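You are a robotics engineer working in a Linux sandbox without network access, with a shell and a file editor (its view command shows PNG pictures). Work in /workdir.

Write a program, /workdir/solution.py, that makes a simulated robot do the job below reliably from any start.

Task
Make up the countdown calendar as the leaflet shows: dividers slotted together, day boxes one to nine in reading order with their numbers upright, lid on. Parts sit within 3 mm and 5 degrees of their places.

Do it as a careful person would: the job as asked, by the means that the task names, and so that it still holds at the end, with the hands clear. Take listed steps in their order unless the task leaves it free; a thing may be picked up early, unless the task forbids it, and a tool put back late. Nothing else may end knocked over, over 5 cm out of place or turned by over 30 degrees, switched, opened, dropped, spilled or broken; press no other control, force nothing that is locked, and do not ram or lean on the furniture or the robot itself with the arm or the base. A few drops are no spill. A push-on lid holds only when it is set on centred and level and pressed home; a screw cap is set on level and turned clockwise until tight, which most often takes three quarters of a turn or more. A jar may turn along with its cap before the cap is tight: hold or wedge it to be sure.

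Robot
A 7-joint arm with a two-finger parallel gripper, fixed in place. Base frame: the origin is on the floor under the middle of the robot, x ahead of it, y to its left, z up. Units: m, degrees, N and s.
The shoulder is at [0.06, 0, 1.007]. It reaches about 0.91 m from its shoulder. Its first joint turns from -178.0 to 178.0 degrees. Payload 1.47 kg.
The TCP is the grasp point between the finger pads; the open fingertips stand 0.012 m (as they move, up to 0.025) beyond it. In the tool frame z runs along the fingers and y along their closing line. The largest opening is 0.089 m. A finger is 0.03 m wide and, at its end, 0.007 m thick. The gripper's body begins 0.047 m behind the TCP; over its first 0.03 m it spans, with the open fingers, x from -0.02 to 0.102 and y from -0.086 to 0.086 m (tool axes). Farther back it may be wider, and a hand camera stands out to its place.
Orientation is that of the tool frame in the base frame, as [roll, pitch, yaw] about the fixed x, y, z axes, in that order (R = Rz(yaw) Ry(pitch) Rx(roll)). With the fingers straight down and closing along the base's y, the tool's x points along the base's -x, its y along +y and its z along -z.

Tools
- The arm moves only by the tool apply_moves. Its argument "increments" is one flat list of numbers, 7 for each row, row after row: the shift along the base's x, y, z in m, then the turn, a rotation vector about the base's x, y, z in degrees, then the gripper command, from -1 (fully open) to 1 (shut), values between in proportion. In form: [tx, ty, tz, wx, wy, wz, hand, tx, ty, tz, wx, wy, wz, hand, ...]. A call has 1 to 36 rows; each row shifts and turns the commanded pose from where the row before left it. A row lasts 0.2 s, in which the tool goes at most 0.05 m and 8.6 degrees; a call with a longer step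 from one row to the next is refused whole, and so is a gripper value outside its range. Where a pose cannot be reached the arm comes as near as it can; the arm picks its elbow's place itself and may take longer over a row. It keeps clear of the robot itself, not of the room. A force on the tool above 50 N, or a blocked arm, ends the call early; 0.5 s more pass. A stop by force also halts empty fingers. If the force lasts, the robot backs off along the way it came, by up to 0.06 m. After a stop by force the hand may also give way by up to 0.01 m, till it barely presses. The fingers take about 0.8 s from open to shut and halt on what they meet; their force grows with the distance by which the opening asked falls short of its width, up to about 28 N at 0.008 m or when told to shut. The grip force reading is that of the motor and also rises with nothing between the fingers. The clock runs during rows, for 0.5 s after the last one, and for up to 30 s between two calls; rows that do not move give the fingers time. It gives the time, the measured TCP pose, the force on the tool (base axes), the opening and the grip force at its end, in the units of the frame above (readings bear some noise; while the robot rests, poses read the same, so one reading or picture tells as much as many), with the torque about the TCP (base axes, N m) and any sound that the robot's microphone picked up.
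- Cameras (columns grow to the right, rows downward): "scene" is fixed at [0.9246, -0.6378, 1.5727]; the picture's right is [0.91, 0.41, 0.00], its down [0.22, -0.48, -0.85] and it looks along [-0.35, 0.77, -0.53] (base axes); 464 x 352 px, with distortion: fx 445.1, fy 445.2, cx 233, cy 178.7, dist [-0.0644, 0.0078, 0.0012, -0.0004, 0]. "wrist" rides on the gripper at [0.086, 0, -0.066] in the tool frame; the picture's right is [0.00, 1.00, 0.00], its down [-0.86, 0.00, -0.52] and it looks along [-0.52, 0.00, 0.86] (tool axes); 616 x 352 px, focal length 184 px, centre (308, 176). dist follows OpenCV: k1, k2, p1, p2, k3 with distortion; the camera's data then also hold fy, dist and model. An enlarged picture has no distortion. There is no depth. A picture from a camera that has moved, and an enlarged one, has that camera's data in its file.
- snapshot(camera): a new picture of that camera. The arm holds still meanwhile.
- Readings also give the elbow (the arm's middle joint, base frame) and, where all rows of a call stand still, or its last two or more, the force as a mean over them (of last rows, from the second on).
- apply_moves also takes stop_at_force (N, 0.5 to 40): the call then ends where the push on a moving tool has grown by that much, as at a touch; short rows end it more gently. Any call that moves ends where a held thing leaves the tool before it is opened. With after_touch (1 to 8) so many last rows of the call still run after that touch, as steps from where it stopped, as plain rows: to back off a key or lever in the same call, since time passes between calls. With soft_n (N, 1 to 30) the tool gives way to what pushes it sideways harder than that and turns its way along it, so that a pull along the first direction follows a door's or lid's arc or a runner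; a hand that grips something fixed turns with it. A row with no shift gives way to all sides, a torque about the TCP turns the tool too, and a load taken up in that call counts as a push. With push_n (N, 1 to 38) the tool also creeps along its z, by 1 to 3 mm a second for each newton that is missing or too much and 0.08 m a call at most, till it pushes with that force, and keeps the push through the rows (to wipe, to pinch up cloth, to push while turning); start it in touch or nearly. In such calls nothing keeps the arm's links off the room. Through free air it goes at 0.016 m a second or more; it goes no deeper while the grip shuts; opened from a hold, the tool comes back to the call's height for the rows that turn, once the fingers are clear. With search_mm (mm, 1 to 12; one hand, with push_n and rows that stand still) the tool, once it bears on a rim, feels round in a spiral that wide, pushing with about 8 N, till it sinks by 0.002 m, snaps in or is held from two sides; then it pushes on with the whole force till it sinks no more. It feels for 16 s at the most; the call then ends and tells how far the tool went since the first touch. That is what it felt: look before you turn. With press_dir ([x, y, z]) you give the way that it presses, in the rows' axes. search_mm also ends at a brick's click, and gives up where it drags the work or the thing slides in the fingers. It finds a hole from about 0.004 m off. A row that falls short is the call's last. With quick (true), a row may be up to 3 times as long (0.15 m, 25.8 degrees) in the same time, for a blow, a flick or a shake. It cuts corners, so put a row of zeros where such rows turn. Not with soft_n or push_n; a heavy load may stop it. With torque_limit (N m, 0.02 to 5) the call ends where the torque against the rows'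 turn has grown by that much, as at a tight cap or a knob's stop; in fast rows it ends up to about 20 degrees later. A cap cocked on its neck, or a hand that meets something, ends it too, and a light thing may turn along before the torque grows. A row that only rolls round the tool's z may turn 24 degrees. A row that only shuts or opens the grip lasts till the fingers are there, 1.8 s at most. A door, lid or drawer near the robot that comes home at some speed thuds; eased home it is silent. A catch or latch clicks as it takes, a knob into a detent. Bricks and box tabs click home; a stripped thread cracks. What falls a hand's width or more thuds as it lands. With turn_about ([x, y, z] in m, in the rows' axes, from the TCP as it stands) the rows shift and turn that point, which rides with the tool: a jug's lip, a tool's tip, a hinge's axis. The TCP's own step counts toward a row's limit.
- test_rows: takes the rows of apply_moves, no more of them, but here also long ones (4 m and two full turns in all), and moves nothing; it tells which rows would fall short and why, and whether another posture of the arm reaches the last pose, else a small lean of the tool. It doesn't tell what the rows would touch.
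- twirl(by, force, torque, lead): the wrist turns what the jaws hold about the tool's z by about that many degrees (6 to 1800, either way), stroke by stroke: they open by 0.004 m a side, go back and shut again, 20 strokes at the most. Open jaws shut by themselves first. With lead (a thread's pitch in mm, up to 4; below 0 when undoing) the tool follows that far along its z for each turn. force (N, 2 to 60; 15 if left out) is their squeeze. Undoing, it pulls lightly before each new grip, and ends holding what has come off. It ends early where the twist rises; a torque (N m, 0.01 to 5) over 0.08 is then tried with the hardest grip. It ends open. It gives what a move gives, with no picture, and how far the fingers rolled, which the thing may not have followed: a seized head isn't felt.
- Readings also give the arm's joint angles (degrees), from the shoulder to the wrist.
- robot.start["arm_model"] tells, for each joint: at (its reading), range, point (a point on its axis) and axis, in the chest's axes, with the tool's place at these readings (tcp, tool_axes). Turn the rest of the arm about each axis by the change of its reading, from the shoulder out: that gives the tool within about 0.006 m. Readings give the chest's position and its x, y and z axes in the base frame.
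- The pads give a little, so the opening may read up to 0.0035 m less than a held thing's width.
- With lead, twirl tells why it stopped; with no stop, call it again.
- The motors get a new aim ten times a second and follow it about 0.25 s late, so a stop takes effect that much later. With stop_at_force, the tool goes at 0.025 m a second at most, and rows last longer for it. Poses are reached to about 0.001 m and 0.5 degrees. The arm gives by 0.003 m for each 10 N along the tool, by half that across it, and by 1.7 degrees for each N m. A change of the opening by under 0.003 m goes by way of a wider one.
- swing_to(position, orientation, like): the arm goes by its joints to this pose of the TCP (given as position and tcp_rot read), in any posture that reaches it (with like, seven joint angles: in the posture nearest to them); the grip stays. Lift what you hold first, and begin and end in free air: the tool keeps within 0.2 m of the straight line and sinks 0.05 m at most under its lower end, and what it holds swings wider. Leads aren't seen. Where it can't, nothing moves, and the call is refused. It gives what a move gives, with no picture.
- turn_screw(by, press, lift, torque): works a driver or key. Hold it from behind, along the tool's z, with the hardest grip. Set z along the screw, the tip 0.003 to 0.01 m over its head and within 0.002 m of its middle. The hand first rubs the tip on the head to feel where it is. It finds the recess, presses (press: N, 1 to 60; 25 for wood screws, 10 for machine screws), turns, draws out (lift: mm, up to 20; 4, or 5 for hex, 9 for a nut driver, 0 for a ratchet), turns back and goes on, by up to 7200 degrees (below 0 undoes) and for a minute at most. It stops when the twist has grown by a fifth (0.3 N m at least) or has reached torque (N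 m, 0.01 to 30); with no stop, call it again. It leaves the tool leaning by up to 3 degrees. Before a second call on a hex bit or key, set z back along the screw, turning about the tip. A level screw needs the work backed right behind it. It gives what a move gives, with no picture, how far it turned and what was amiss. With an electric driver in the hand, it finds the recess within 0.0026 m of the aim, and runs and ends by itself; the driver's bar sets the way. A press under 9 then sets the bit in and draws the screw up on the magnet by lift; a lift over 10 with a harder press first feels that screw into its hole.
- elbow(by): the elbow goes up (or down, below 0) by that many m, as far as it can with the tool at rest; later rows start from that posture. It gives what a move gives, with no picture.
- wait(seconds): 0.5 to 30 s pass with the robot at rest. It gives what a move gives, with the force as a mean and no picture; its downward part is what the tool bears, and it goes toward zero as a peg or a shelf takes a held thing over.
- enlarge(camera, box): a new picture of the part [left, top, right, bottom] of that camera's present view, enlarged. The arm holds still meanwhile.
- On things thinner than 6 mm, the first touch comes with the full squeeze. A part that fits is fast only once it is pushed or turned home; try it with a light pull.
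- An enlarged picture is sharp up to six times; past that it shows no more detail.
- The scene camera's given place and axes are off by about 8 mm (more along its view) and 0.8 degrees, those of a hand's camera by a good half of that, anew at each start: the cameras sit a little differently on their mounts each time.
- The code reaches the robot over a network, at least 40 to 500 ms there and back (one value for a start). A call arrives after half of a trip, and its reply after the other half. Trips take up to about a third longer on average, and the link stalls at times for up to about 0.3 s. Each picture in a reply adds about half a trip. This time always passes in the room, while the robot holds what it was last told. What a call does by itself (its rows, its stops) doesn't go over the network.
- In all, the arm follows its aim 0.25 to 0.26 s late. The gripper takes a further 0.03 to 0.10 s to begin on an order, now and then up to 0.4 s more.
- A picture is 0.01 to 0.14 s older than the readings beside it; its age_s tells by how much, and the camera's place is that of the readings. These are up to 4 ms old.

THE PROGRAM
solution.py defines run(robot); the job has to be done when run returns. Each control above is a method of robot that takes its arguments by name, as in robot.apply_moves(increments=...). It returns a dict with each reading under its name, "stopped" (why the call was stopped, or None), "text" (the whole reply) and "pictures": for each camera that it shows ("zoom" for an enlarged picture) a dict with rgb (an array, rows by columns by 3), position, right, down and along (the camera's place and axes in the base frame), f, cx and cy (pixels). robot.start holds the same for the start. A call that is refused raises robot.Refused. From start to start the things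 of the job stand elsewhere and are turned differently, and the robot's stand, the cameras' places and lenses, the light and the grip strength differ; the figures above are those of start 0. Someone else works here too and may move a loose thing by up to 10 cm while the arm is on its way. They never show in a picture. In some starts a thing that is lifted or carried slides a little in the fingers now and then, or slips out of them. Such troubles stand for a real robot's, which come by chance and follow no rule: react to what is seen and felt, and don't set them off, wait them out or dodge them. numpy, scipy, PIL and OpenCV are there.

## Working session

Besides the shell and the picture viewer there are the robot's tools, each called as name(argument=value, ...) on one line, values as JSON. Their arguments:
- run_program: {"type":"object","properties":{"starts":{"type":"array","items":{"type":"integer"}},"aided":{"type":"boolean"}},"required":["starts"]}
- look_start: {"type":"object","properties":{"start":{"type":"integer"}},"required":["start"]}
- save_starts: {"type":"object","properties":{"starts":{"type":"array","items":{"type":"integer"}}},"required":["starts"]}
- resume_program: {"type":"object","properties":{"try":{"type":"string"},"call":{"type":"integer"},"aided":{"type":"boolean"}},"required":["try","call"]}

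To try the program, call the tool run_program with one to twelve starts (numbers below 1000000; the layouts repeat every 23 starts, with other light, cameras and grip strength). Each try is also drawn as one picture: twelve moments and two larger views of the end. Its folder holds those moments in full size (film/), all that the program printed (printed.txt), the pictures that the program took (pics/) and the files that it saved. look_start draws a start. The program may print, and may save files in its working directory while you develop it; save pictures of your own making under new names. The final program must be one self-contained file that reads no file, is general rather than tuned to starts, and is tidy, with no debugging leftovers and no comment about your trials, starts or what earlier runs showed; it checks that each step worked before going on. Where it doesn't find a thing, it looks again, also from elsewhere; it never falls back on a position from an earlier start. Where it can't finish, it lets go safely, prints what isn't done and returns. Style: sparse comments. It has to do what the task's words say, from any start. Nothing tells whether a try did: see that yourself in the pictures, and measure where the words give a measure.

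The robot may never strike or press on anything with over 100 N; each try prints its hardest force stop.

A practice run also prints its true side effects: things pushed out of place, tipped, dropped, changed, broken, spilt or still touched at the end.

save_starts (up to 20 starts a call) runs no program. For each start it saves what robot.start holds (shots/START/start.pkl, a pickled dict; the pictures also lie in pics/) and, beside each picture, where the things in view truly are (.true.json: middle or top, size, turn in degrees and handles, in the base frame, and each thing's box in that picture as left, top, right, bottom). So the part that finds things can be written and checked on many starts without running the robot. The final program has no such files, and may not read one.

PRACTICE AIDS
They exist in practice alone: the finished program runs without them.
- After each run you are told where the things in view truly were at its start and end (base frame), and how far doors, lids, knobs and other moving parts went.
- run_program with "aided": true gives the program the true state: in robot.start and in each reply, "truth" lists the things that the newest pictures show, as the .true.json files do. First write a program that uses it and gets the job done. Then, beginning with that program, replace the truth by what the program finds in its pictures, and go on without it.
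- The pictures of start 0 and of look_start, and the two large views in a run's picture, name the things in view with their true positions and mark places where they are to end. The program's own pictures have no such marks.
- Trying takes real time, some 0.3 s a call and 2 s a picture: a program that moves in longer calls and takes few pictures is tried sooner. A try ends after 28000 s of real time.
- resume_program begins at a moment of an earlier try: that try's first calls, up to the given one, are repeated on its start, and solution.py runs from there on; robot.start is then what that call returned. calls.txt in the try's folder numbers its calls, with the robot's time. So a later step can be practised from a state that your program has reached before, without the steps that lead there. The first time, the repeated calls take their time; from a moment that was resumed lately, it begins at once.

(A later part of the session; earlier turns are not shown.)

run_program(starts=[123,125,126,127,128,129,130,131,132,133,134])

```text
start 123: the program ran to its end; ended at 1143 s after 705 calls; force stops 0; side effects: none; picture: runs/054_start123/film.png
truly, at the start (base frame, m): calendar case middle [0.286, 0.456, 0.779], turned -45.0 degrees; divider middle [0.152, 0.626, 0.771], turned -45.0 degrees; divider middle [0.209, 0.682, 0.771], turned -45.0 degrees; divider middle [0.124, 0.598, 0.771], turned -45.0 degrees; divider middle [0.18, 0.654, 0.771], turned -45.0 degrees; day box middle [0.421, 0.337, 0.77], turned 62.0 degrees; day box middle [0.018, 0.68, 0.77], turned -63.0 degrees; day box middle [0.349, 0.609, 0.768], turned -178.0 degrees; day box middle [0.305, 0.281, 0.77], turned -84.0 degrees; day box middle [0.484, 0.113,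 0.77], turned -173.0 degrees; day box middle [0.473, 0.238, 0.77], turned -141.0 degrees; day box middle [0.04, 0.472, 0.77], turned -16.0 degrees; day box middle [0.383, 0.218, 0.77], turned 25.0 degrees; day box middle [0.083, 0.774, 0.77], turned -6.0 degrees; calendar lid middle [0.586, 0.305, 0.76], turned 129.0 degrees; project board middle [0.272, 0.442, 0.744], turned -45.0 degrees
truly, at the end (base frame, m): calendar case middle [0.289, 0.457, 0.779], turned -45.0 degrees; divider middle [0.307, 0.475, 0.773], turned -45.0 degrees; divider middle [0.272, 0.44, 0.773], turned -45.0 degrees; divider middle [0.271, 0.474, 0.773], turned -135.0 degrees; divider middle [0.307, 0.44, 0.773], turned -135.0 degrees; day box middle [0.289, 0.526, 0.778], turned -45.0 degrees; day box middle [0.325, 0.494, 0.778], turned -45.0 degrees; day box middle [0.361, 0.459, 0.778], turned -44.0 degrees; day box middle [0.253, 0.493, 0.778], turned -45.0 degrees; day box middle [0.289, 0.457, 0.778], turned -44.0 degrees; day box middle [0.325, 0.421, 0.778], turned -45.0 degrees; day box middle [0.219, 0.458, 0.778], turned -45.0 degrees; day box middle [0.253, 0.421, 0.778], turned -45.0 degrees; day box middle [0.29, 0.385, 0.778], turned -45.0 degrees; calendar lid middle [0.29, 0.457, 0.816], turned -135.0 degrees; project board middle [0.272, 0.442, 0.744], turned -45.0 degrees
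day box 1 is no longer where it was seen
day box 9 has to be grasped anew
The calendar is made up.

start 125: the program ran to its end; ended at 842 s after 567 calls; force stops 0; side effects: none; picture: runs/054_start125/film.png
truly, at the start (base frame, m): calendar case middle [0.373, 0.333, 0.779], turned -53.0 degrees; divider middle [0.187, 0.59, 0.771], turned -45.0 degrees; divider middle [0.244, 0.647, 0.771], turned -45.0 degrees; divider middle [0.159, 0.562, 0.771], turned -45.0 degrees; divider middle [0.216, 0.619, 0.771], turned -45.0 degrees; day box middle [0.407, 0.096, 0.77], turned -132.0 degrees; day box middle [0.031, 0.749, 0.762], turned -133.0 degrees; day box middle [0.526, 0.4, 0.77], turned 1.0 degrees; day box middle [0.094, 0.438, 0.77], turned -113.0 degrees; day box middle [0.544, 0.11, 0.77], turned -138.0 degrees; day box middle [0.245, 0.247, 0.77], turned -3.0 degrees; day box middle [0.017, 0.576, 0.77], turned 17.0 degrees; day box middle [0.429, 0.501, 0.77], turned 86.0 degrees; day box middle [-0.043, 0.631, 0.768], turned 99.0 degrees; calendar lid middle [0.64, 0.252, 0.76], turned -109.0 degrees; project board middle [0.308, 0.407, 0.744], turned -45.0 degrees
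truly, at the end (base frame, m): calendar case middle [0.374, 0.334, 0.779], turned -53.0 degrees; divider middle [0.394, 0.349, 0.773], turned -53.0 degrees; divider middle [0.354, 0.319, 0.773], turned -53.0 degrees; divider middle [0.358, 0.354, 0.773], turned -143.0 degrees; divider middle [0.389, 0.314, 0.773], turned -143.0 degrees; day box middle [0.384, 0.404, 0.778], turned -53.0 degrees; day box middle [0.413, 0.364, 0.778], turned -53.0 degrees; day box middle [0.444, 0.324, 0.778], turned -53.0 degrees; day box middle [0.344, 0.375, 0.778], turned -53.0 degrees; day box middle [0.374, 0.334, 0.778], turned -53.0 degrees; day box middle [0.404, 0.294, 0.778], turned -53.0 degrees; day box middle [0.305, 0.345, 0.778], turned -53.0 degrees; day box middle [0.333, 0.304, 0.778], turned -53.0 degrees; day box middle [0.363, 0.265, 0.778], turned -52.0 degrees; calendar lid middle [0.375, 0.334, 0.816], turned -53.0 degrees; project board middle [0.308, 0.407, 0.744], turned -45.0 degrees
a grey divider slipped out of the fingers
The calendar is made up.

start 126: the program ran to its end; ended at 2043 s after 1236 calls; force stops 0; side effects: none; picture: runs/054_start126/film.png
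truly, at the start (base frame, m): calendar case middle [0.332, 0.397, 0.779], turned 126.0 degrees; divider middle [0.258, 0.587, 0.771], turned -44.0 degrees; divider middle [0.314, 0.644, 0.771], turned -44.0 degrees; divider middle [0.23, 0.558, 0.771], turned -44.0 degrees; divider middle [0.286, 0.616, 0.771], turned -44.0 degrees; day box middle [0.403, 0.148, 0.769], turned 4.0 degrees; day box middle [0.171, 0.684, 0.77], turned 49.0 degrees; day box middle [0.453, 0.54, 0.77], turned 146.0 degrees; day box middle [0.502, 0.333, 0.77], turned 37.0 degrees; day box middle [0.499, 0.117, 0.77], turned -131.0 degrees; day box middle [0.584, 0.403, 0.77], turned 71.0 degrees; day box middle [0.077, 0.508, 0.77], turned 69.0 degrees; day box middle [0.594, 0.096, 0.77], turned 174.0 degrees; day box middle [0.124, 0.77, 0.762], turned -75.0 degrees; calendar lid middle [0.713, 0.218, 0.76], turned -83.0 degrees
truly, at the end (base frame, m): calendar case middle [0.331, 0.396, 0.779], turned 126.0 degrees; divider middle [0.311, 0.381, 0.773], turned 126.0 degrees; divider middle [0.351, 0.411, 0.773], turned 126.0 degrees; divider middle [0.345, 0.376, 0.773], turned -144.0 degrees; divider middle [0.317, 0.417, 0.773], turned -144.0 degrees; day box middle [0.32, 0.327, 0.778], turned 125.0 degrees; day box middle [0.29, 0.366, 0.778], turned 126.0 degrees; day box middle [0.262, 0.407, 0.778], turned 126.0 degrees; day box middle [0.361, 0.355, 0.778], turned 126.0 degrees; day box middle [0.331, 0.395, 0.778], turned 126.0 degrees; day box middle [0.301, 0.437, 0.778], turned 126.0 degrees; day box middle [0.4, 0.385, 0.778], turned 126.0 degrees; day box middle [0.372, 0.426, 0.778], turned 126.0 degrees; day box middle [0.342, 0.466, 0.778], turned 126.0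 degrees; calendar lid middle [0.713, 0.218, 0.76], turned -83.0 degrees; card stand middle [0.272, 0.601, 0.758], turned -45.0 degrees
a brown divider is no longer where it was seen
a brown divider is no longer where it was seen
day box 2 does not sit right
day box 2 was not found
day box 2 is no longer where it was seen
day box 2 was not found
the grasp of day box 2 failed
day box 2 was not found
the grasp of day box 2 failed
the fingers could not get round day box 2
day box 2 is no longer where it was seen
day box 2 was not found
day box 2 was not found
day box 2 is no longer where it was seen
day box 2 is no longer where it was seen
day box 2 was not found
day box 2 was not found
day box 2 was not found
Not done: day box 2, the lid.

start 127: the program ran to its end; ended at 860 s after 596 calls; force stops 0; side effects: none; picture: runs/054_start127/film.png
truly, at the start (base frame, m): calendar case middle [0.364, 0.466, 0.779], turned 141.0 degrees; divider middle [0.258, 0.661, 0.771], turned -45.0 degrees; divider middle [0.315, 0.718, 0.771], turned -45.0 degrees; divider middle [0.23, 0.633, 0.771], turned -45.0 degrees; divider middle [0.286, 0.689, 0.771], turned -45.0 degrees; day box middle [0.467, 0.247, 0.77], turned -38.0 degrees; day box middle [0.016, 0.647, 0.77], turned 134.0 degrees; day box middle [0.431, 0.318, 0.77], turned 81.0 degrees; day box middle [0.183, 0.479, 0.77], turned -164.0 degrees; day box middle [0.612, 0.369, 0.77], turned -141.0 degrees; day box middle [0.478, 0.638, 0.767], turned -118.0 degrees; day box middle [0.083, 0.549, 0.77], turned 18.0 degrees; day box middle [0.607, 0.473, 0.77], turned -46.0 degrees; day box middle [0.11, 0.655, 0.77], turned -90.0 degrees; calendar lid middle [0.653, 0.242, 0.76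], turned -135.0 degrees; project board middle [0.378, 0.477, 0.744], turned -45.0 degrees
truly, at the end (base frame, m): calendar case middle [0.364, 0.464, 0.779], turned 142.0 degrees; divider middle [0.348, 0.444, 0.773], turned -38.0 degrees; divider middle [0.379, 0.483, 0.773], turned -39.0 degrees; divider middle [0.384, 0.448, 0.773], turned -128.0 degrees; divider middle [0.344, 0.479, 0.773], turned -128.0 degrees; day box middle [0.372, 0.394, 0.778], turned 141.0 degrees; day box middle [0.335, 0.425, 0.778], turned 142.0 degrees; day box middle [0.293, 0.456, 0.778], turned 142.0 degrees; day box middle [0.404, 0.432, 0.778], turned 141.0 degrees; day box middle [0.365, 0.464, 0.778], turned 141.0 degrees; day box middle [0.324, 0.496, 0.778], turned 141.0 degrees; day box middle [0.434, 0.473, 0.778], turned 141.0 degrees; day box middle [0.395, 0.504, 0.778], turned 142.0 degrees; day box middle [0.356, 0.533, 0.778], turned 142.0 degrees; calendar lid middle [0.364, 0.464, 0.816], turned -38.0 degrees; project board middle [0.378, 0.477, 0.744], turned -45.0 degrees
The calendar is made up.

start 128: the program ran to its end; ended at 813 s after 534 calls; force stops 0; side effects: none; picture: runs/054_start128/film.png
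truly, at the start (base frame, m): calendar case middle [0.428, 0.385, 0.779], turned -45.0 degrees; divider middle [0.293, 0.555, 0.771], turned -45.0 degrees; divider middle [0.35, 0.612, 0.771], turned -45.0 degrees; divider middle [0.265, 0.527, 0.771], turned -45.0 degrees; divider middle [0.322, 0.583, 0.771], turned -45.0 degrees; day box middle [0.454, 0.178, 0.77], turned 77.0 degrees; day box middle [0.107, 0.54, 0.77], turned 9.0 degrees; day box middle [0.54, 0.269, 0.77], turned -74.0 degrees; day box middle [0.307, 0.298, 0.77], turned 163.0 degrees; day box middle [0.617, 0.067, 0.77], turned 91.0 degrees; day box middle [0.615, 0.435, 0.762], turned -43.0 degrees; day box middle [0.152, 0.472, 0.77], turned -71.0 degrees; day box middle [0.381, 0.226, 0.77], turned -72.0 degrees; day box middle [0.376, 0.732, 0.762], turned -83.0 degrees; calendar lid middle [0.716, 0.178, 0.76], turned -134.0 degrees; card stand middle [0.308, 0.569, 0.758], turned -45.0 degrees
truly, at the end (base frame, m): calendar case middle [0.429, 0.386, 0.779], turned -45.0 degrees; divider middle [0.447, 0.404, 0.773], turned -45.0 degrees; divider middle [0.411, 0.369, 0.773], turned -45.0 degrees; divider middle [0.412, 0.404, 0.773], turned -135.0 degrees; divider middle [0.447, 0.369, 0.773], turned -135.0 degrees; day box middle [0.43, 0.456, 0.778], turned -45.0 degrees; day box middle [0.464, 0.421, 0.778], turned -45.0 degrees; day box middle [0.499, 0.386, 0.778], turned -45.0 degrees; day box middle [0.394, 0.422, 0.778], turned -45.0 degrees; day box middle [0.43, 0.386, 0.778], turned -45.0 degrees; day box middle [0.464, 0.351, 0.778], turned -45.0 degrees; day box middle [0.359, 0.386, 0.778], turned -45.0 degrees; day box middle [0.393, 0.351, 0.778], turned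 -46.0 degrees; day box middle [0.429, 0.316, 0.778], turned -45.0 degrees; calendar lid middle [0.43, 0.386, 0.816], turned -45.0 degrees; project board middle [0.414, 0.371, 0.744], turned -45.0 degrees
The calendar is made up.

start 129: the program ran to its end; ended at 846 s after 549 calls; force stops 0; side effects: none; picture: runs/054_start129/film.png
truly, at the start (base frame, m): calendar case middle [0.47, 0.271, 0.779], turned -44.0 degrees; divider middle [0.334, 0.439, 0.771], turned -44.0 degrees; divider middle [0.39, 0.496, 0.771], turned -44.0 degrees; divider middle [0.306, 0.411, 0.771], turned -44.0 degrees; divider middle [0.362, 0.468, 0.771], turned -44.0 degrees; day box middle [0.414, 0.148, 0.77], turned 34.0 degrees; day box middle [0.405, 0.595, 0.762], turned -77.0 degrees; day box middle [0.62, -0.08, 0.77], turned -109.0 degrees; day box middle [0.249, 0.307, 0.77], turned 140.0 degrees; day box middle [0.542, 0.005, 0.77], turned 126.0 degrees; day box middle [0.663, 0.294, 0.768], turned 89.0 degrees; day box middle [0.123, 0.428, 0.77], turned 41.0 degrees; day box middle [0.449, 0.077, 0.77], turned 158.0 degrees; day box middle [0.172, 0.502, 0.77], turned 169.0 degrees; calendar lid middle [0.734, 0.041, 0.76], turned 0.0 degrees; card stand middle [0.348, 0.453, 0.758], turned -44.0 degrees
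truly, at the end (base frame, m): calendar case middle [0.47, 0.27, 0.779], turned -45.0 degrees; divider middle [0.488, 0.288, 0.773], turned 135.0 degrees; divider middle [0.453, 0.252, 0.773], turned 135.0 degrees; divider middle [0.453, 0.287, 0.773], turned -135.0 degrees; divider middle [0.488, 0.252, 0.773], turned -135.0 degrees; day box middle [0.47, 0.34, 0.778], turned -45.0 degrees; day box middle [0.507, 0.306, 0.778], turned -45.0 degrees; day box middle [0.541, 0.271, 0.778], turned -44.0 degrees; day box middle [0.435, 0.305, 0.778], turned -45.0 degrees; day box middle [0.471, 0.27, 0.778], turned -44.0 degrees; day box middle [0.507, 0.234, 0.778], turned -45.0 degrees; day box middle [0.4, 0.27, 0.778], turned -45.0 degrees; day box middle [0.435, 0.234, 0.778], turned -44.0 degrees; day box middle [0.47, 0.199, 0.778], turned -45.0 degrees; calendar lid middle [0.47, 0.269, 0.816], turned -45.0 degrees; project board middle [0.456, 0.256, 0.744], turned -44.0 degrees
The calendar is made up.

start 130: the program ran to its end; ended at 1068 s after 653 calls; force stops 0; side effects: none; picture: runs/054_start130/film.png
truly, at the start (base frame, m): calendar case middle [0.538, 0.067, 0.779], turned -88.0 degrees; divider middle [0.556, 0.283, 0.771], turned -88.0 degrees; divider middle [0.636, 0.285, 0.771], turned -88.0 degrees; divider middle [0.516, 0.281, 0.771], turned -88.0 degrees; divider middle [0.596, 0.284, 0.771], turned -88.0 degrees; day box middle [0.462, -0.086, 0.77], turned 116.0 degrees; day box middle [0.4, 0.469, 0.768], turned 111.0 degrees; day box middle [0.367, 0.13, 0.77], turned 166.0 degrees; day box middle [0.377, 0.243, 0.77], turned -2.0 degrees; day box middle [0.432, -0.195, 0.77], turned 148.0 degrees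; day box middle [0.61, -0.09, 0.77], turned -134.0 degrees; day box middle [0.411, 0.33, 0.77], turned 73.0 degrees; day box middle [0.385, -0.019, 0.77], turned 62.0 degrees; day box middle [0.503, 0.453, 0.77], turned 16.0 degrees; calendar lid middle [0.606, -0.305, 0.76], turned -132.0 degrees; project board middle [0.518, 0.066, 0.744], turned -88.0 degrees
truly, at the end (base frame, m): calendar case middle [0.54, 0.066, 0.779], turned -88.0 degrees; divider middle [0.565, 0.067, 0.773], turned -88.0 degrees; divider middle [0.515, 0.065, 0.773], turned -88.0 degrees; divider middle [0.538, 0.092, 0.773], turned -178.0 degrees; divider middle [0.541, 0.042, 0.773], turned -178.0 degrees; day box middle [0.587, 0.119, 0.778], turned -88.0 degrees; day box middle [0.589, 0.07, 0.778], turned -87.0 degrees; day box middle [0.593, 0.019, 0.778], turned -88.0 degrees; day box middle [0.538, 0.117, 0.778], turned -88.0 degrees; day box middle [0.541, 0.067, 0.778], turned -88.0 degrees; day box middle [0.541, 0.017, 0.778], turned -88.0 degrees; day box middle [0.487, 0.114, 0.778], turned -88.0 degrees; day box middle [0.489, 0.065, 0.778], turned -87.0 degrees; day box middle [0.492, 0.015, 0.778], turned -88.0 degrees; calendar lid middle [0.54, 0.066, 0.816], turned -88.0 degrees; project board middle [0.518, 0.066, 0.744], turned -88.0 degrees
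The calendar is made up.

start 131: the program ran to its end; ended at 942 s after 597 calls; force stops 0; side effects: none; picture: runs/054_start131/film.png
truly, at the start (base frame, m): calendar case middle [0.39, 0.429, 0.779], turned 27.0 degrees; divider middle [0.223, 0.555, 0.771], turned -45.0 degrees; divider middle [0.279, 0.612, 0.771], turned -45.0 degrees; divider middle [0.194, 0.527, 0.771], turned -45.0 degrees; divider middle [0.251, 0.583, 0.771], turned -45.0 degrees; day box middle [0.457, 0.148, 0.77], turned 66.0 degrees; day box middle [0.006, 0.494, 0.77], turned -98.0 degrees; day box middle [0.496, 0.058, 0.77], turned 23.0 degrees; day box middle [0.165, 0.325, 0.77], turned 113.0 degrees; day box middle [0.261, 0.271, 0.77], turned -81.0 degrees; day box middle [0.57, 0.395, 0.767], turned -35.0 degrees; day box middle [0.044, 0.666, 0.766], turned -21.0 degrees; day box middle [0.448, 0.24, 0.77], turned 72.0 degrees; day box middle [0.141, 0.681, 0.77], turned -177.0 degrees; calendar lid middle [0.683, 0.235, 0.76], turned 75.0 degrees; card stand middle [0.237, 0.569, 0.758], turned -45.0 degrees
truly, at the end (base frame, m): calendar case middle [0.389, 0.432, 0.779], turned 27.0 degrees; divider middle [0.378, 0.454, 0.773], turned -153.0 degrees; divider middle [0.401, 0.409, 0.773], turned -153.0 degrees; divider middle [0.367, 0.42, 0.773], turned -63.0 degrees; divider middle [0.412, 0.443, 0.773], turned -63.0 degrees; day box middle [0.321, 0.455, 0.778], turned 27.0 degrees; day box middle [0.366, 0.478, 0.778], turned 27.0 degrees; day box middle [0.412, 0.5, 0.778], turned 27.0 degrees; day box middle [0.344, 0.41, 0.778], turned 27.0 degrees; day box middle [0.39, 0.432, 0.778], turned 26.0 degrees; day box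 middle [0.434, 0.455, 0.778], turned 27.0 degrees; day box middle [0.367, 0.364, 0.778], turned 26.0 degrees; day box middle [0.412, 0.387, 0.778], turned 27.0 degrees; day box middle [0.457, 0.41, 0.778], turned 27.0 degrees; calendar lid middle [0.39, 0.432, 0.816], turned -153.0 degrees; project board middle [0.343, 0.371, 0.744], turned -45.0 degrees
day box 2 slipped out of the fingers
The calendar is made up.

start 132: the program ran to its end; ended at 1110 s after 647 calls; force stops 0; side effects: none; picture: runs/054_start132/film.png
truly, at the start (base frame, m): calendar case middle [0.534, 0.209, 0.779], turned -45.0 degrees; divider middle [0.4, 0.378, 0.771], turned -45.0 degrees; divider middle [0.456, 0.435, 0.771], turned -45.0 degrees; divider middle [0.371, 0.35, 0.771], turned -45.0 degrees; divider middle [0.428, 0.407, 0.771], turned -45.0 degrees; day box middle [0.389, 0.089, 0.769], turned -97.0 degrees; day box middle [0.364, 0.518, 0.77], turned 178.0 degrees; day box middle [0.733, 0.197, 0.77], turned 33.0 degrees; day box middle [0.571, 0.391, 0.768], turned -117.0 degrees; day box middle [0.686, -0.184, 0.77], turned 66.0 degrees; day box middle [0.679, 0.274, 0.769], turned 34.0 degrees; day box middle [0.212, 0.407, 0.77], turned -92.0 degrees; day box middle [0.465, 0.044, 0.77], turned -36.0 degrees; day box middle [0.247, 0.508, 0.767], turned -91.0 degrees; calendar lid middle [0.798, 0.038, 0.76], turned 149.0 degrees; project board middle [0.52, 0.194, 0.744], turned -45.0 degrees
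truly, at the end (base frame, m): calendar case middle [0.536, 0.209, 0.779], turned -45.0 degrees; divider middle [0.554, 0.227, 0.773], turned -45.0 degrees; divider middle [0.519, 0.192, 0.773], turned 135.0 degrees; divider middle [0.519, 0.227, 0.773], turned -135.0 degrees; divider middle [0.554, 0.192, 0.773], turned -135.0 degrees; day box middle [0.536, 0.28, 0.778], turned -45.0 degrees; day box middle [0.571, 0.245, 0.778], turned -45.0 degrees; day box middle [0.607, 0.209, 0.778], turned -45.0 degrees; day box middle [0.5, 0.245, 0.778], turned -45.0 degrees; day box middle [0.537, 0.209, 0.778], turned -44.0 degrees; day box middle [0.572, 0.174, 0.778], turned -44.0 degrees; day box middle [0.467, 0.209, 0.778], turned -45.0 degrees; day box middle [0.501, 0.174, 0.778], turned -45.0 degrees; day box middle [0.537, 0.139, 0.778], turned -45.0 degrees; calendar lid middle [0.536, 0.208, 0.816], turned 135.0 degrees; project board middle [0.52, 0.194, 0.744], turned -45.0 degrees
a brown divider slipped out of the fingers
a brown divider has to be grasped anew
day box 8 slipped out of the fingers
The calendar is made up.

start 133: the program ran to its end; ended at 1021 s after 646 calls; force stops 0; side effects: none; picture: runs/054_start133/film.png
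truly, at the start (base frame, m): calendar case middle [0.353, 0.567, 0.779], turned -39.0 degrees; divider middle [0.186, 0.663, 0.771], turned -44.0 degrees; divider middle [0.242, 0.72, 0.771], turned -44.0 degrees; divider middle [0.158, 0.634, 0.771], turned -44.0 degrees; divider middle [0.214, 0.691, 0.771], turned -44.0 degrees; day box middle [0.481, 0.42, 0.77], turned 176.0 degrees; day box middle [-0.011, 0.592, 0.77], turned -176.0 degrees; day box middle [0.415, 0.367, 0.77], turned -176.0 degrees; day box middle [0.03, 0.511, 0.768], turned -59.0 degrees; day box middle [0.294, 0.356, 0.77], turned 48.0 degrees; day box middle [0.167, 0.407, 0.77], turned -70.0 degrees; day box middle [0.001, 0.701, 0.77], turned 41.0 degrees; day box middle [0.506, 0.137, 0.77], turned 93.0 degrees; day box middle [0.116, 0.471, 0.77], turned 18.0 degrees; calendar lid middle [0.633, 0.309, 0.76], turned -83.0 degrees
truly, at the end (base frame, m): calendar case middle [0.355, 0.567, 0.779], turned -39.0 degrees; divider middle [0.37, 0.586, 0.773], turned -39.0 degrees; divider middle [0.339, 0.548, 0.773], turned -39.0 degrees; divider middle [0.336, 0.583, 0.773], turned -129.0 degrees; divider middle [0.374, 0.551, 0.773], turned -129.0 degrees; day box middle [0.346, 0.638, 0.778], turned -39.0 degrees; day box middle [0.386, 0.605, 0.778], turned -39.0 degrees; day box middle [0.424, 0.574, 0.778], turned -39.0 degrees; day box middle [0.316, 0.599, 0.778], turned -40.0 degrees; day box middle [0.354, 0.568, 0.778], turned -39.0 degrees; day box middle [0.393, 0.536, 0.778], turned -39.0 degrees; day box middle [0.284, 0.56, 0.778], turned -39.0 degrees; day box middle [0.323, 0.528, 0.778], turned -39.0 degrees; day box middle [0.361, 0.497, 0.778], turned -39.0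 degrees; calendar lid middle [0.356, 0.567, 0.816], turned -39.0 degrees; project board middle [0.309, 0.481, 0.744], turned -44.0 degrees
a grey divider slipped out of the fingers
The calendar is made up.

start 134: the program ran to its end; ended at 2308 s after 1423 calls; force stops 0; side effects: none; picture: runs/054_start134/film.png
truly, at the start (base frame, m): calendar case middle [0.38, 0.391, 0.779], turned -131.0 degrees; divider middle [0.293, 0.626, 0.771], turned -45.0 degrees; divider middle [0.35, 0.682, 0.771], turned -45.0 degrees; divider middle [0.265, 0.598, 0.771], turned -45.0 degrees; divider middle [0.322, 0.654, 0.771], turned -45.0 degrees; day box middle [0.511, 0.199, 0.77], turned 87.0 degrees; day box middle [0.211, 0.422, 0.77], turned 69.0 degrees; day box middle [0.472, 0.489, 0.77], turned 104.0 degrees; day box middle [0.072, 0.666, 0.769], turned -163.0 degrees; day box middle [0.533, 0.076, 0.768], turned -126.0 degrees; day box middle [0.528, 0.327, 0.77], turned -29.0 degrees; day box middle [0.16, 0.684, 0.77], turned 43.0 degrees; day box middle [0.44, 0.245, 0.77], turned -120.0 degrees; day box middle [0.241, 0.762, 0.77], turned -82.0 degrees; calendar lid middle [0.72, 0.28, 0.76], turned -73.0 degrees; project board middle [0.414, 0.442, 0.744], turned -45.0 degrees
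truly, at the end (base frame, m): calendar case middle [0.38, 0.391, 0.779], turned -131.0 degrees; divider middle [0.399, 0.375, 0.773], turned -131.0 degrees; divider middle [0.361, 0.407, 0.773], turned -131.0 degrees; divider middle [0.397, 0.41, 0.773], turned -41.0 degrees; divider middle [0.364, 0.372, 0.773], turned -41.0 degrees; day box middle [0.451, 0.397, 0.778], turned -131.0 degrees; day box middle [0.211, 0.422, 0.77], turned 69.0 degrees; day box middle [0.386, 0.321, 0.778], turned -130.0 degrees; day box middle [0.413, 0.43, 0.778], turned -131.0 degrees; day box middle [0.381, 0.391, 0.778], turned -131.0 degrees; day box middle [0.348, 0.353, 0.778], turned -130.0 degrees; day box middle [0.375, 0.46, 0.778], turned -131.0 degrees; day box middle [0.342, 0.424, 0.778], turned -131.0 degrees; day box middle [0.31, 0.386, 0.778], turned -131.0 degrees; calendar lid middle [0.72, 0.28, 0.76], turned -73.0 degrees; project board middle [0.414, 0.442, 0.744], turned -45.0 degrees
the grasp of day box 2 failed
day box 2 was not found
day box 2 was not found
day box 2 was not found
day box 2 was not found
day box 2 was not found
day box 2 was not found
day box 2 was not found
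day box 7 slipped out of the fingers
day box 9 has to be grasped anew
day box 2 was not found
the grasp of day box 2 failed
day box 2 was not found
day box 2 was not found
day box 2 was not found
day box 2 was not found
day box 2 was not found
day box 2 was not found
Not done: day box 2, the lid.
```

```bash
cd /workdir; cat src/40_box.py; sed -n 95,174p src/20_edges.py; grep -n "def rim_white" -A14 src/30_case.py; cat dev/lib.py
```

```text
# A box's frame lies in the middle of its top, with the number toward -y, upright as seen from there.
BOX_HALF, BOX_HEIGHT, BOX_ROUND, KNOB_RADIUS, KNOB_HEIGHT = 0.0228, 0.032, 0.0015, 0.0064, 0.012
KNOB_AT, BOX_MIDDLE = np.array([0, 0.002, 0]), -BOX_HEIGHT / 2 * UP
BOX_TINTS = {1: (1.06, -0.63), 2: (0.0, 0.04), 3: (-0.66, 0.05), 4: (0.17, -1.17), 5: (-0.56, 0.72),
             6: (0.32, -0.04), 7: (-1.09, 0.59), 8: (0.53, -1.18), 9: (0.36, 0.48)}
BOX_TOLERANCE = {1: 0.28, 2: 0.12, 3: 0.20, 4: 0.22, 5: 0.25, 6: 0.14, 7: 0.28, 8: 0.24, 9: 0.25}
WHITE_BOX, DARK_INK, WOOD_TINT = 2, (2, 4, 6), (0.2, -0.45)


class BoxPaint(Paint):
    def __init__(self, number, white, saturation=1.0):
        super().__init__(white + saturation * np.array(BOX_TINTS[number]), BOX_TOLERANCE[number])
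        self.number, self.wood = number, Paint(white + WOOD_TINT, 0.25)


def spot_box(views, paint, plan, count=3, doubt=0.0):
    """The likeliest places of a box on this grid, best first, each with its score."""
    def mean(values, inner, outer):
        return cv2.filter2D(values.astype(np.float32), -1, ring(plan.step, inner, outer))

    total, weight = 0.0, 1e-6
    for view in views:
        image, valid = plan.of(view)
        like, wood = paint(image) * valid, paint.wood(image) * valid
        cover = mean(valid, 0, 0.022)
        body = mean(like, 0.008, 0.021) / np.maximum(cover, 0.6)
        around = mean(like, 0.040, 0.052) / np.maximum(mean(valid, 0.040, 0.052), 0.3)
        light = like * np.log(image.max(-1) + 10)
        inner, outer = (mean(light, *radii) / (mean(like, *radii) + 1e-5) for radii in ((0.008, 0.021), (0.040, 0.052)))
        around *= np.clip(1.3 - 3 * (inner - outer), 0.3, 1)
        knob = np.clip(2 * (mean(wood, 0, 0.007) - mean(wood, 0.014, 0.024)), 0, 0.6)
        w = np.clip(cover * 2 - 1, 0, 1) * unit(view.cam.p - plan.points)[..., 2] ** 6
        total, weight = total + w * (body * (1 + knob) - 1.5 * around), weight + w
    score = (total / (weight + 0.01) - doubt).astype(np.float32)
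    found = []
    for _ in range(count):
        value, where = best_pixel(score)
        found.append((value, plan.point(*where)))
        cv2.circle(score, where, int(0.04 / plan.step), -1, -1)
    return found


def box_outline(eye):
    """Edges of a box seen from this point: its outline, the creases within, and the knob's outline.

    The paint lies to the left of each edge."""
    vertex = corners(BOX_HALF - BOX_ROUND, BOX_HALF - BOX_ROUND, BOX_ROUND - BOX_HEIGHT, -BOX_ROUND)
    faces = [(1, 5, 7, 3), (0, 2, 6, 4), (0, 4, 5, 1), (4, 6, 7, 5), (6, 2, 3, 7), (2, 0, 1, 3)]
    sides = {}
    for face in faces:
        a, b, c = vertex[list(face[:3])]
        normal = unit(np.cross(b - a, c - b))
        sides.update({(face[i - 1], face[i]): (normal @ unit(eye - a), normal) for i in range(4)})
    outline, creases = [], [np.zeros((0, 6))]
    for (a, b), (facing, normal) in sides.items():
        along = unit(vertex[b] - vertex[a])
        ends = vertex[[a, b]] + 0.0015 * np.outer([1, -1], along)
        if facing > 0 >= sides[b, a][0]:
            outline.append(line(*ends + BOX_ROUND * unit(np.cross(along, eye - ends[0])), 0.0017))
        elif a < b and min(facing, sides[b, a][0]) > 0.12:
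            creases.append(line(*ends + BOX_ROUND * unit(normal + sides[b, a][1]), 0.0025))
    angle = np.radians(np.arange(0, 360, 12))
    out = np.column_stack([np.cos(angle), np.sin(angle), 0 * angle])
    height = np.where(out @ (eye - KNOB_AT) > KNOB_RADIUS, 0, KNOB_HEIGHT)
    knob = np.hstack([KNOB_AT + KNOB_RADIUS * out + height[:, None] * UP, np.cross(out, UP)])
    return np.vstack(outline), np.vstack(creases), knob if unit(eye)[2] > 0.5 else knob[:0]


def behind_knob(eye, points):
    axis = KNOB_AT + np.linspace(0, KNOB_HEIGHT, 6)[:, None] * UP - eye
    rays = unit(points - eye)
    miss = np.linalg.norm(np.cross(rays[:, None], axis[None]), axis=-1).min(1)
    return (miss < KNOB_RADIUS + 0.0015) & (eye[2] > -0.01)


def box_marks(view, box, reach, paint, hidden=None, knob=True):
    eye = box.inv()(view.cam.p)
    parts = box_outline(eye)
    model = np.vstack(parts)
    kind = np.repeat([0, 1, 2], [len(part) for part in parts])
    edges = placed(box, model)
    uv, normal = across(view, edges)
    ok = view.inside(uv, 3) & ~hidden_by_hand(view, edges[:, :3])
    ok &= np.where(kind == 2, knob, ~behind_knob(eye, model[:, :3]))
    if hidden is not None:
        ok &= ~hidden(edges[:, :3])
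    model, kind, uv, normal = model[ok], kind[ok], uv[ok], normal[ok]
    if not ok.any():
        return Marks(view, model[:, :3], uv, normal, np.zeros(0))
    size = view.pixel_size(box.p)
    pixels = max(reach / size, 1.2)
    steps, profile = profiles(view, uv, normal, pixels + 4, spread=max(1.5, 0.0005 / size))
    contrast = np.linalg.norm(slope(profile), axis=-1) / np.sqrt(profile.mean(-1) + 20)
    like = np.pad(paint(profile), ((0, 0), (6, 6)), mode="edge")
    left, right = like[:, 12:], like[:, :-12]
    fits = np.where(kind[:, None] == 1, np.minimum(left, right) * 0.8, left * (1.15 - right))
    fits = cv2.blur(fits, (7, 1))
    offset, height = peaks(steps, contrast, pixels, fits)
    weight = np.clip(height / 0.25, 0, 1) * np.choose(kind, [1, 0.7, 2])
    return Marks(view, model[:, :3], uv + offset[:, None] * normal, normal, weight)


def fit_box(views, box, paint, prior=(4, 4, 3, 6, 6, 6), reaches=(0.004, 0.0025, 0.0015, 0.001, 0.0007),
            axes=np.eye(3), **options):
    return fit_pose(lambda pose, reach: [box_marks(view, pose, reach, paint, **options) for view in views],
                    box, reaches, prior, axes)


def number_by_colour(view, box, white, depth=0.0):
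    colours = view.sample(view.project(box(square(0.016 - depth / 4, -depth, 0.002)[:, :3])))
    return max(BOX_TINTS, key=lambda number: np.median(BoxPaint(number, white)(colours)))


def ink_by_side(view, box, paint):
    """How much ink lies where the number would be, for each quarter turn of the box."""
    plan = Plan(box, 0.024, 0.024, 0.0004)
    image, valid = plan.of(view)
    light = -np.log(image.max(-1) + 10) if paint.number in DARK_INK else np.log(image.min(-1) + 10)
    ink = np.clip(cv2.morphologyEx(light, cv2.MORPH_TOPHAT, np.ones((13, 13), np.uint8)) / 0.35 - 0.7, 0, 1)
    shares = []
    for quarter in range(4):
        frame = (box @ Pose(R=rz(90 * quarter))).inv()
        points = frame(plan.points.reshape(-1, 3))
        patch = (np.abs(points[:, 0]) < 0.0042) & (np.abs(points[:, 1] + 0.0155) < 0.0055) & valid.ravel()
        patch[patch] = ~behind_knob(frame(view.cam.p), points[patch])
        shares.append(float(ink.ravel()[patch].sum() / max(patch.sum(), 250)))
    return np.array(shares)


def find_box(view, paint, near, spread, **options):
    """An upright or leaning box close to a point on its top. Returns its pose and the support that it has."""
    plan = Plan(Pose(near), spread + 0.04, spread + 0.04, 0.001)
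    image, valid = plan.of(view)
    like = (paint(image) - 0.4) * valid
    found = []
    for angle in range(0, 90, 5):
        turned, point = plan.turned(like.astype(np.float32), angle)
        inner = cv2.blur(turned, (45, 45)) * 45 ** 2
        outer = cv2.blur(turned, (57, 57)) * 57 ** 2 - inner
        score = inner - 0.7 * outer - 2 * cv2.blur(turned, (13, 13)) * 13 ** 2
        value, where = best_pixel(score[30:-30, 30:-30])
        found.append((value, angle, point(where[0] + 30, where[1] + 30)))
    _, angle, middle = max(found, key=lambda f: f[0])
    rough = (5, 5, 2, 0.1, 0.1, 6), (0.005, 0.003, 0.002)
    box, _ = fit_box([view], Pose(middle, rz(angle)), paint, *rough, knob=False, **options)
    box = box @ Pose(R=rz(90 * np.argmax(ink_by_side(view, box, paint))))
    fits = []
    for lean in [np.zeros(3)] + [13 * rz(a)[:, 0] for a in range(0, 360, 60)]:
        start, _ = fit_box([view], box.moved(spin=lean), paint, *rough, **options)
        fits.append(fit_box([view], start, paint, reaches=(0.002, 0.0015, 0.001, 0.0007), **options))
    box, support = max(fits, key=lambda fit: fit[1] - 0.001 * fit[0].tilt)
    ink = ink_by_side(view, box, paint)
    return box, support * (ink[0] > max(0.12, 1.5 * ink[1:].max()))


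def climb(score, pose, steps):
    """Shifts and turns a pose about its origin for as long as that raises the score."""
    best = score(pose)
    for size in steps:
        moves = [(size * e[:3], 2500 * size * e[3:]) for e in np.vstack([np.eye(6), -np.eye(6)])]
        for _ in range(4):
            start = best
            for move in moves:
                trial = pose.moved(*move)
                best, pose = max((best, pose), (score(trial), trial), key=lambda f: f[0])
            if best == start:
                break
    return best, pose


def silhouette(view, points, shrink=1):
    hull = cv2.convexHull((16 * (view.project(points) + 0.5) / shrink - 8).astype(np.int32))
    return cv2.fillConvexPoly(np.zeros(view.size[::-1] // shrink, np.uint8), hull, 1, shift=4)


def find_tumbled_box(views, paint, near, white, case):
    """A box in any attitude, from pictures taken from several sides. Which side bears the number stays open."""
    # Faces in deep shade show no colour, so dark pixels count neither for nor against the box.
    gains = [paint(view.rgb) - 0.4 * np.clip(view.rgb.max(-1) / 30 - 0.6, 0.15, 1) for view in views]
    if paint.number == WHITE_BOX:
        walls = case(corners(RIM_OUT, RIM_OUT, -CASE_HEIGHT, 0))
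        gains = [np.where(silhouette(view, walls), np.minimum(gain, -0.02), gain) for view, gain in zip(views, gains)]
    grid = near + np.mgrid[-0.04:0.04:0.002, -0.04:0.04:0.002, -0.03:0.06:0.002].reshape(3, -1).T
    votes = sum(view.sample(view.project(grid), cv2.GaussianBlur(gain, (0, 0), 0.014 / view.pixel_size(near)))
                for view, gain in zip(views, gains))
    middle = grid[votes.argmax()]
    gains = [cv2.resize(gain, view.size // 2, interpolation=cv2.INTER_AREA) * view.pixel_size(near) ** 2
             for view, gain in zip(views, gains)]
    body = corners(BOX_HALF - 0.0005, BOX_HALF - 0.0005, 0.0005 - BOX_HEIGHT / 2, BOX_HEIGHT / 2 - 0.0005)

    def cover(pose):
        return sum(gain[silhouette(view, pose(body), 2) > 0].sum() for view, gain in zip(views, gains))

    starts = []
    for tilt in range(0, 91, 30):
        attitudes = [rz(azimuth) @ turn([tilt, 0, 0]) @ rz(spin) for spin in range(0, 90, 15)
                     for azimuth in np.arange(0, 360, 15 / max(np.sin(np.radians(tilt)), 0.04))]
        starts += sorted((Pose(middle, R) for R in attitudes), key=cover)[-6 if tilt else -2:]
    starts = sorted((climb(cover, start, (0.004, 0.002, 0.001)) for start in starts), key=lambda f: f[0])[-6:]
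    box, support = max((fit_box(views, start @ Pose(-BOX_MIDDLE), paint, knob=False) for _, start in starts),
                       key=lambda fit: fit[1])
    if number_by_colour(views[0], box, white, BOX_HEIGHT / 2) != paint.number:
        return box, 0.0
    flipped = box @ Pose(2 * BOX_MIDDLE, turn([180, 0, 0]))
    return max((box, flipped), key=lambda pose: sum(knob_signs(view, pose, white) for view in views)), support


def knob_signs(view, box, white):
    """What the picture says for or against a wooden knob on this box's top."""
    eye = box.inv()(view.cam.p)
    if unit(eye)[2] < -0.25:
        return 0.0
    axis = np.linspace(0.7, 1, 4)[:, None] * KNOB_HEIGHT * UP
    side = unit(np.cross(UP, eye))
    knob, left, right = (view.sample(view.project(box(axis + s * 0.012 * side))) for s in (0, 1, -1))
    apart = np.minimum(*(np.linalg.norm(np.log(knob + 10) - np.log(beside + 10), axis=1) for beside in (left, right)))
    return float(np.mean(np.minimum(apart, 0.5) * Paint(white + WOOD_TINT, 0.4)(knob))) - 0.1
        M = np.column_stack([R, self.middle - R @ self.middle])
        out = cv2.warpAffine(image, M, image.shape[1::-1], flags=cv2.INTER_LINEAR | cv2.WARP_INVERSE_MAP)
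        return out, lambda column, row: self.point(*(M @ [column, row, 1]))


def shifted(image, dx, dy):
    return cv2.warpAffine(image, np.array([[1, 0, -dx], [0, 1, -dy]], float), image.shape[1::-1])


def best_pixel(score):
    _, value, _, where = cv2.minMaxLoc(score.astype(np.float32))
    return value, where


def tint(rgb):
    """Colour without brightness: red against green, and blue against both."""
    log = np.log(np.asarray(rgb, np.float32) + 8)
    return np.stack([log[..., 0] - log[..., 1], log[..., 2] - (log[..., 0] + log[..., 1]) / 2], -1)


class Paint:
    """Tells how much a colour is like that of one part."""

    def __init__(self, tint, tolerance):
        self.tint, self.tolerance = np.asarray(tint), tolerance

    def __call__(self, rgb):
        rgb = np.asarray(rgb, np.float32)
        level = rgb.max(-1, keepdims=True)
        shade = np.exp([self.tint[0] / 2, -self.tint[0] / 2, self.tint[1]])
        shade = shade / shade.max()
        # Very bright light clips the strongest channel, and dim light dulls the colour.
        glare = np.clip(rgb[..., np.argsort(shade)[1], None] / np.sort(shade)[1], 255, 400)
        expected = np.where(level > 248, np.minimum(shade * glare, 255), shade * (level + 8) - 8)
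        expected = np.maximum(expected, 8 * shade)
        distance = np.linalg.norm(tint(rgb) - tint(expected), axis=-1)
        return (1 / (1 + (distance / self.tolerance) ** 4) * np.clip(level[..., 0] / 12 - 0.7, 0, 1)).astype(np.float32)


def ring(step, inner, outer):
    n = int(outer / step) + 1
    radius = np.hypot(*np.mgrid[-n:n + 1, -n:n + 1]) * step
    kernel = ((radius >= inner) & (radius <= outer)).astype(np.float32)
    return kernel / kernel.sum()


def corners(half_x, half_y, low, high):
    return np.array([[x, y, z] for x in (-half_x, half_x) for y in (-half_y, half_y) for z in (low, high)])


class Marks:
    """Edge points of a model, matched with where a picture shows them."""

    def __init__(self, view, points, uv, normal, weight):
        self.view, self.points, self.uv, self.normal, self.weight = view, points, uv, normal, weight

    def errors(self, pose):
        """In millimetres."""
        pixels = ((self.view.project(pose(self.points)) - self.uv) * self.normal).sum(1)
        return pixels * self.view.pixel_size(pose.p) * 1000


def fit_pose(match, pose, reaches, prior, axes=np.eye(3)):
    """Refines a pose on edges. match(pose, reach) gives Marks; prior is in mm and degrees about the axes."""
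    for reach in reaches:
        marks = match(pose, reach)
        weight = np.concatenate([m.weight for m in marks])
        if len(weight) < 8:
            return pose, 0.0

        def changed(x):
            return pose.moved(axes @ x[:3] / 1000, axes @ x[3:])

        def residuals(x):
            trial = changed(x)
            return np.concatenate([m.errors(trial) for m in marks]), weight

        x, errors = solve(residuals, 6, 400 * reach, prior)
        pose = changed(x)
    return pose, float(np.mean(np.minimum(weight, 1) / (1 + (errors / (500 * reaches[-1])) ** 2)))
120:def rim_white(views, case):
121-    """The colour of white in this light."""
122-    points = case(square((RIM_OUT + RIM_IN) / 2, 0, 0.004)[:, :3])
123-    colours = []
124-    for view in views:
125-        uv = view.project(points)
126-        colours.append(view.sample(uv[view.inside(uv) & ~hidden_by_hand(view, points)]))
127-    colours = np.vstack(colours)
128-    level = colours.max(1)
129-    return np.median(tint(colours[level <= max(240, np.percentile(level, 15))]), 0)
130-
131-
132-def label_share(view, case, white):
133-    """The share of the case's front wall that shows red."""
134-    x, z = np.meshgrid(np.linspace(-0.062, 0.062, 32), np.linspace(-0.044, -0.016, 8))
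import glob,pickle,sys,json,os
sys.path.insert(0,'/workdir/dev')
from mont import mont
for _f in sorted(glob.glob('/workdir/src/*.py')): exec(compile(open(_f).read(),_f,'exec'))
np.set_printoptions(precision=2,suppress=True,linewidth=200)
def unpack(d,mount=None):
    if 'png' in d: d['rgb']=cv2.imdecode(d['png'],1)
    v=View(d)
    if d.get('tool') is not None:
        v.tool=Pose(*d['tool']); v.opening=d['opening']
        if mount is not None: v.cam=v.tool@mount
        elif 'cam' in d: v.cam=Pose(*d['cam'])
    return v
def bgr(v): return np.ascontiguousarray(np.clip(v.rgb if hasattr(v,'rgb') else v,0,255).astype(np.uint8)[...,::-1])
def draw(im,uv,col=(0,0,255),s=1):
    for p in np.reshape(uv,(-1,2)):
        if np.all(np.abs(p)<5000): cv2.circle(im,(int(round((p[0]+.5)*s-.5)),int(round((p[1]+.5)*s-.5))),0 if s==1 else 1,col,-1)
    return im
def dataset(run):
    D=pickle.load(open(run+'/data.pkl','rb'));c=pickle.load(open(run+'/cal.pkl','rb'))
    M=Pose(*c['M']);V=[]
    for d in D['views']:
        v=unpack(d,M);v.tag=d['tag'];v.at=d.get('at');v.truth=d.get('truth');V.append(v)
    return V,D['truth'],Pose(*c['C']),c['white'],Pose(*c['board'])
def views(run):
    V=[]
    for d in pickle.load(open(run+'/views.pkl','rb')):
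        v=unpack(d); v.tag=d['tag']; v.truth=d.get('truth'); v.info=d.get('info'); V.append(v)
    return V
```

```bash
cd /workdir; ls runs/054_start134/pics/*.png | sed 's/.*\///' | sed -n 1,60p | tr '\n' ' '; echo; ls runs/054_start126/pics/*.png | sed 's/.*\///' | sed -n 1,60p | tr '\n' ' '; cat runs/054_start134/pics/011_zoom.json; cat src/00_core.py | sed -n 75,147p
```

```text
000_scene.png 000_wrist.png 002_wrist.png 005_wrist.png 007_wrist.png 010_zoom.png 012_zoom.png 015_zoom.png 017_zoom.png 020_zoom.png 022_zoom.png 025_zoom.png 028_zoom.png 030_zoom.png 033_zoom.png 040_zoom.png 056_wrist.png 082_zoom.png 087_zoom.png 1003_zoom.png 1005_zoom.png 1007_zoom.png 1009_zoom.png 1014_zoom.png 101_wrist.png 1026_wrist.png 1027_zoom.png 1043_zoom.png 1045_zoom.png 1047_zoom.png 1049_zoom.png 1051_zoom.png 1054_wrist.png 1056_wrist.png 1058_wrist.png 1060_zoom.png 1062_zoom.png 1064_zoom.png 1067_zoom.png 1069_zoom.png 1071_zoom.png 1073_zoom.png 1075_zoom.png 1077_zoom.png 1079_zoom.png 1081_zoom.png 1083_zoom.png 1085_zoom.png 1087_zoom.png 1089_zoom.png 1091_zoom.png 1093_zoom.png 1095_zoom.png 1097_zoom.png 1099_zoom.png 1101_zoom.png 1103_zoom.png 1106_zoom.png 1109_zoom.png 1111_wrist.png 
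000_scene.png 000_wrist.png 002_wrist.png 005_wrist.png 007_wrist.png 010_zoom.png 012_zoom.png 015_zoom.png 017_zoom.png 020_zoom.png 022_zoom.png 025_zoom.png 028_zoom.png 031_zoom.png 033_zoom.png 036_zoom.png 040_zoom.png 044_zoom.png 047_zoom.png 049_zoom.png 052_zoom.png 054_zoom.png 058_zoom.png 060_zoom.png 081_wrist.png 1000_zoom.png 1003_zoom.png 1005_zoom.png 1008_zoom.png 1010_zoom.png 1012_wrist.png 1014_wrist.png 1016_wrist.png 1019_zoom.png 1021_zoom.png 1023_zoom.png 1025_zoom.png 1027_zoom.png 1029_zoom.png 1031_zoom.png 1034_zoom.png 1036_zoom.png 1038_zoom.png 1040_zoom.png 1043_zoom.png 1045_zoom.png 1047_zoom.png 1049_zoom.png 1051_zoom.png 1053_zoom.png 1055_zoom.png 1057_zoom.png 1059_zoom.png 1061_zoom.png 1063_zoom.png 1065_zoom.png 1067_zoom.png 1069_wrist.png 1071_wrist.png 1073_wrist.png     def moved(self, shift=(0, 0, 0), spin=(0, 0, 0)):
        return Pose(self.p + shift, turn(spin) @ self.R)

    def raised(self, height):
        return Pose(self.p + height * UP, self.R)

    @property
    def tilt(self):
        return slant(self.R[:, 2])

    @property
    def yaw(self):
        return heading((turn(-lean_of(self.R[:, 2])) @ self.R)[:, 0])


def distance_to(blocks, points):
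    """The least distance from these points to any block, given as a pose and half sizes; negative inside one."""
    least = np.inf
    for pose, half in blocks:
        q = np.abs((points - pose.p) @ pose.R) - half
        least = min(least, (np.linalg.norm(np.maximum(q, 0), axis=1) + np.minimum(q.max(1), 0)).min())
    return least


def hand_pose(p, yaw, lean=(0, 0, 0)):
    """Fingers down, the camera looking along yaw, then the whole hand leant over."""
    return Pose(p, turn(lean) @ rz(yaw) @ DOWN)


def hand_angles(pose):
    lean = lean_of(-pose.R[:, 2])
    return heading((turn(-lean) @ pose.R @ DOWN)[:, 0]), lean


class View:
    """A picture and the pose of the camera that took it."""

    def __init__(self, picture, tool=None):
        self.rgb = np.asarray(picture["rgb"]).astype(np.float32)
        self.size = np.array(self.rgb.shape[1::-1])
        self.f = np.array([picture["f"], picture.get("fy", picture["f"])])
        self.centre = np.array([picture["cx"], picture["cy"]]) - 0.5
        self.dist = picture.get("dist")
        axes = np.column_stack([picture[k] for k in ("right", "down", "along")])
        self.told = Pose(picture["position"], Rotation.from_matrix(axes).as_matrix())
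        self.cam, self.tool = self.told, tool

    def project(self, points):
        q = (np.asarray(points, float) - self.cam.p) @ self.cam.R
        xy = q[..., :2] / np.maximum(q[..., 2:], 1e-4)
        if self.dist is not None:
            r2 = np.minimum((xy ** 2).sum(-1, keepdims=True), 1.5)
            xy = xy * (1 + self.dist[0] * r2 + self.dist[1] * r2 ** 2)
        return xy * self.f + self.centre

    def inside(self, uv, margin=2):
        return ((uv >= margin) & (uv <= self.size - 1 - margin)).all(-1)

    def sample(self, uv, image=None):
        image = self.rgb if image is None else image
        maps = np.clip(uv, -9, 9999).astype(np.float32).reshape(-1, 2)
        n = len(maps)
        maps = np.vstack([maps, np.zeros((-n % 512 + 512, 2), np.float32)]).reshape(-1, 512, 2)
        out = cv2.remap(image, maps, None, cv2.INTER_LINEAR, borderMode=cv2.BORDER_REPLICATE)
        return out.reshape(-1, *image.shape[2:])[:n].reshape(*uv.shape[:-1], *image.shape[2:])

    def pixel_size(self, point):
        return float((point - self.cam.p) @ self.cam.R[:, 2] / self.f[0])

    def on_plane(self, uv, z):
        uv = np.asarray(uv, float)
        rays = np.concatenate([(uv - self.centre) / self.f, np.ones((*uv.shape[:-1], 1))], -1) @ self.cam.R.T
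        return self.cam.p + rays * ((z - self.cam.p[2]) / rays[..., 2:])cat: runs/054_start134/pics/011_zoom.json: No such file or directory
```

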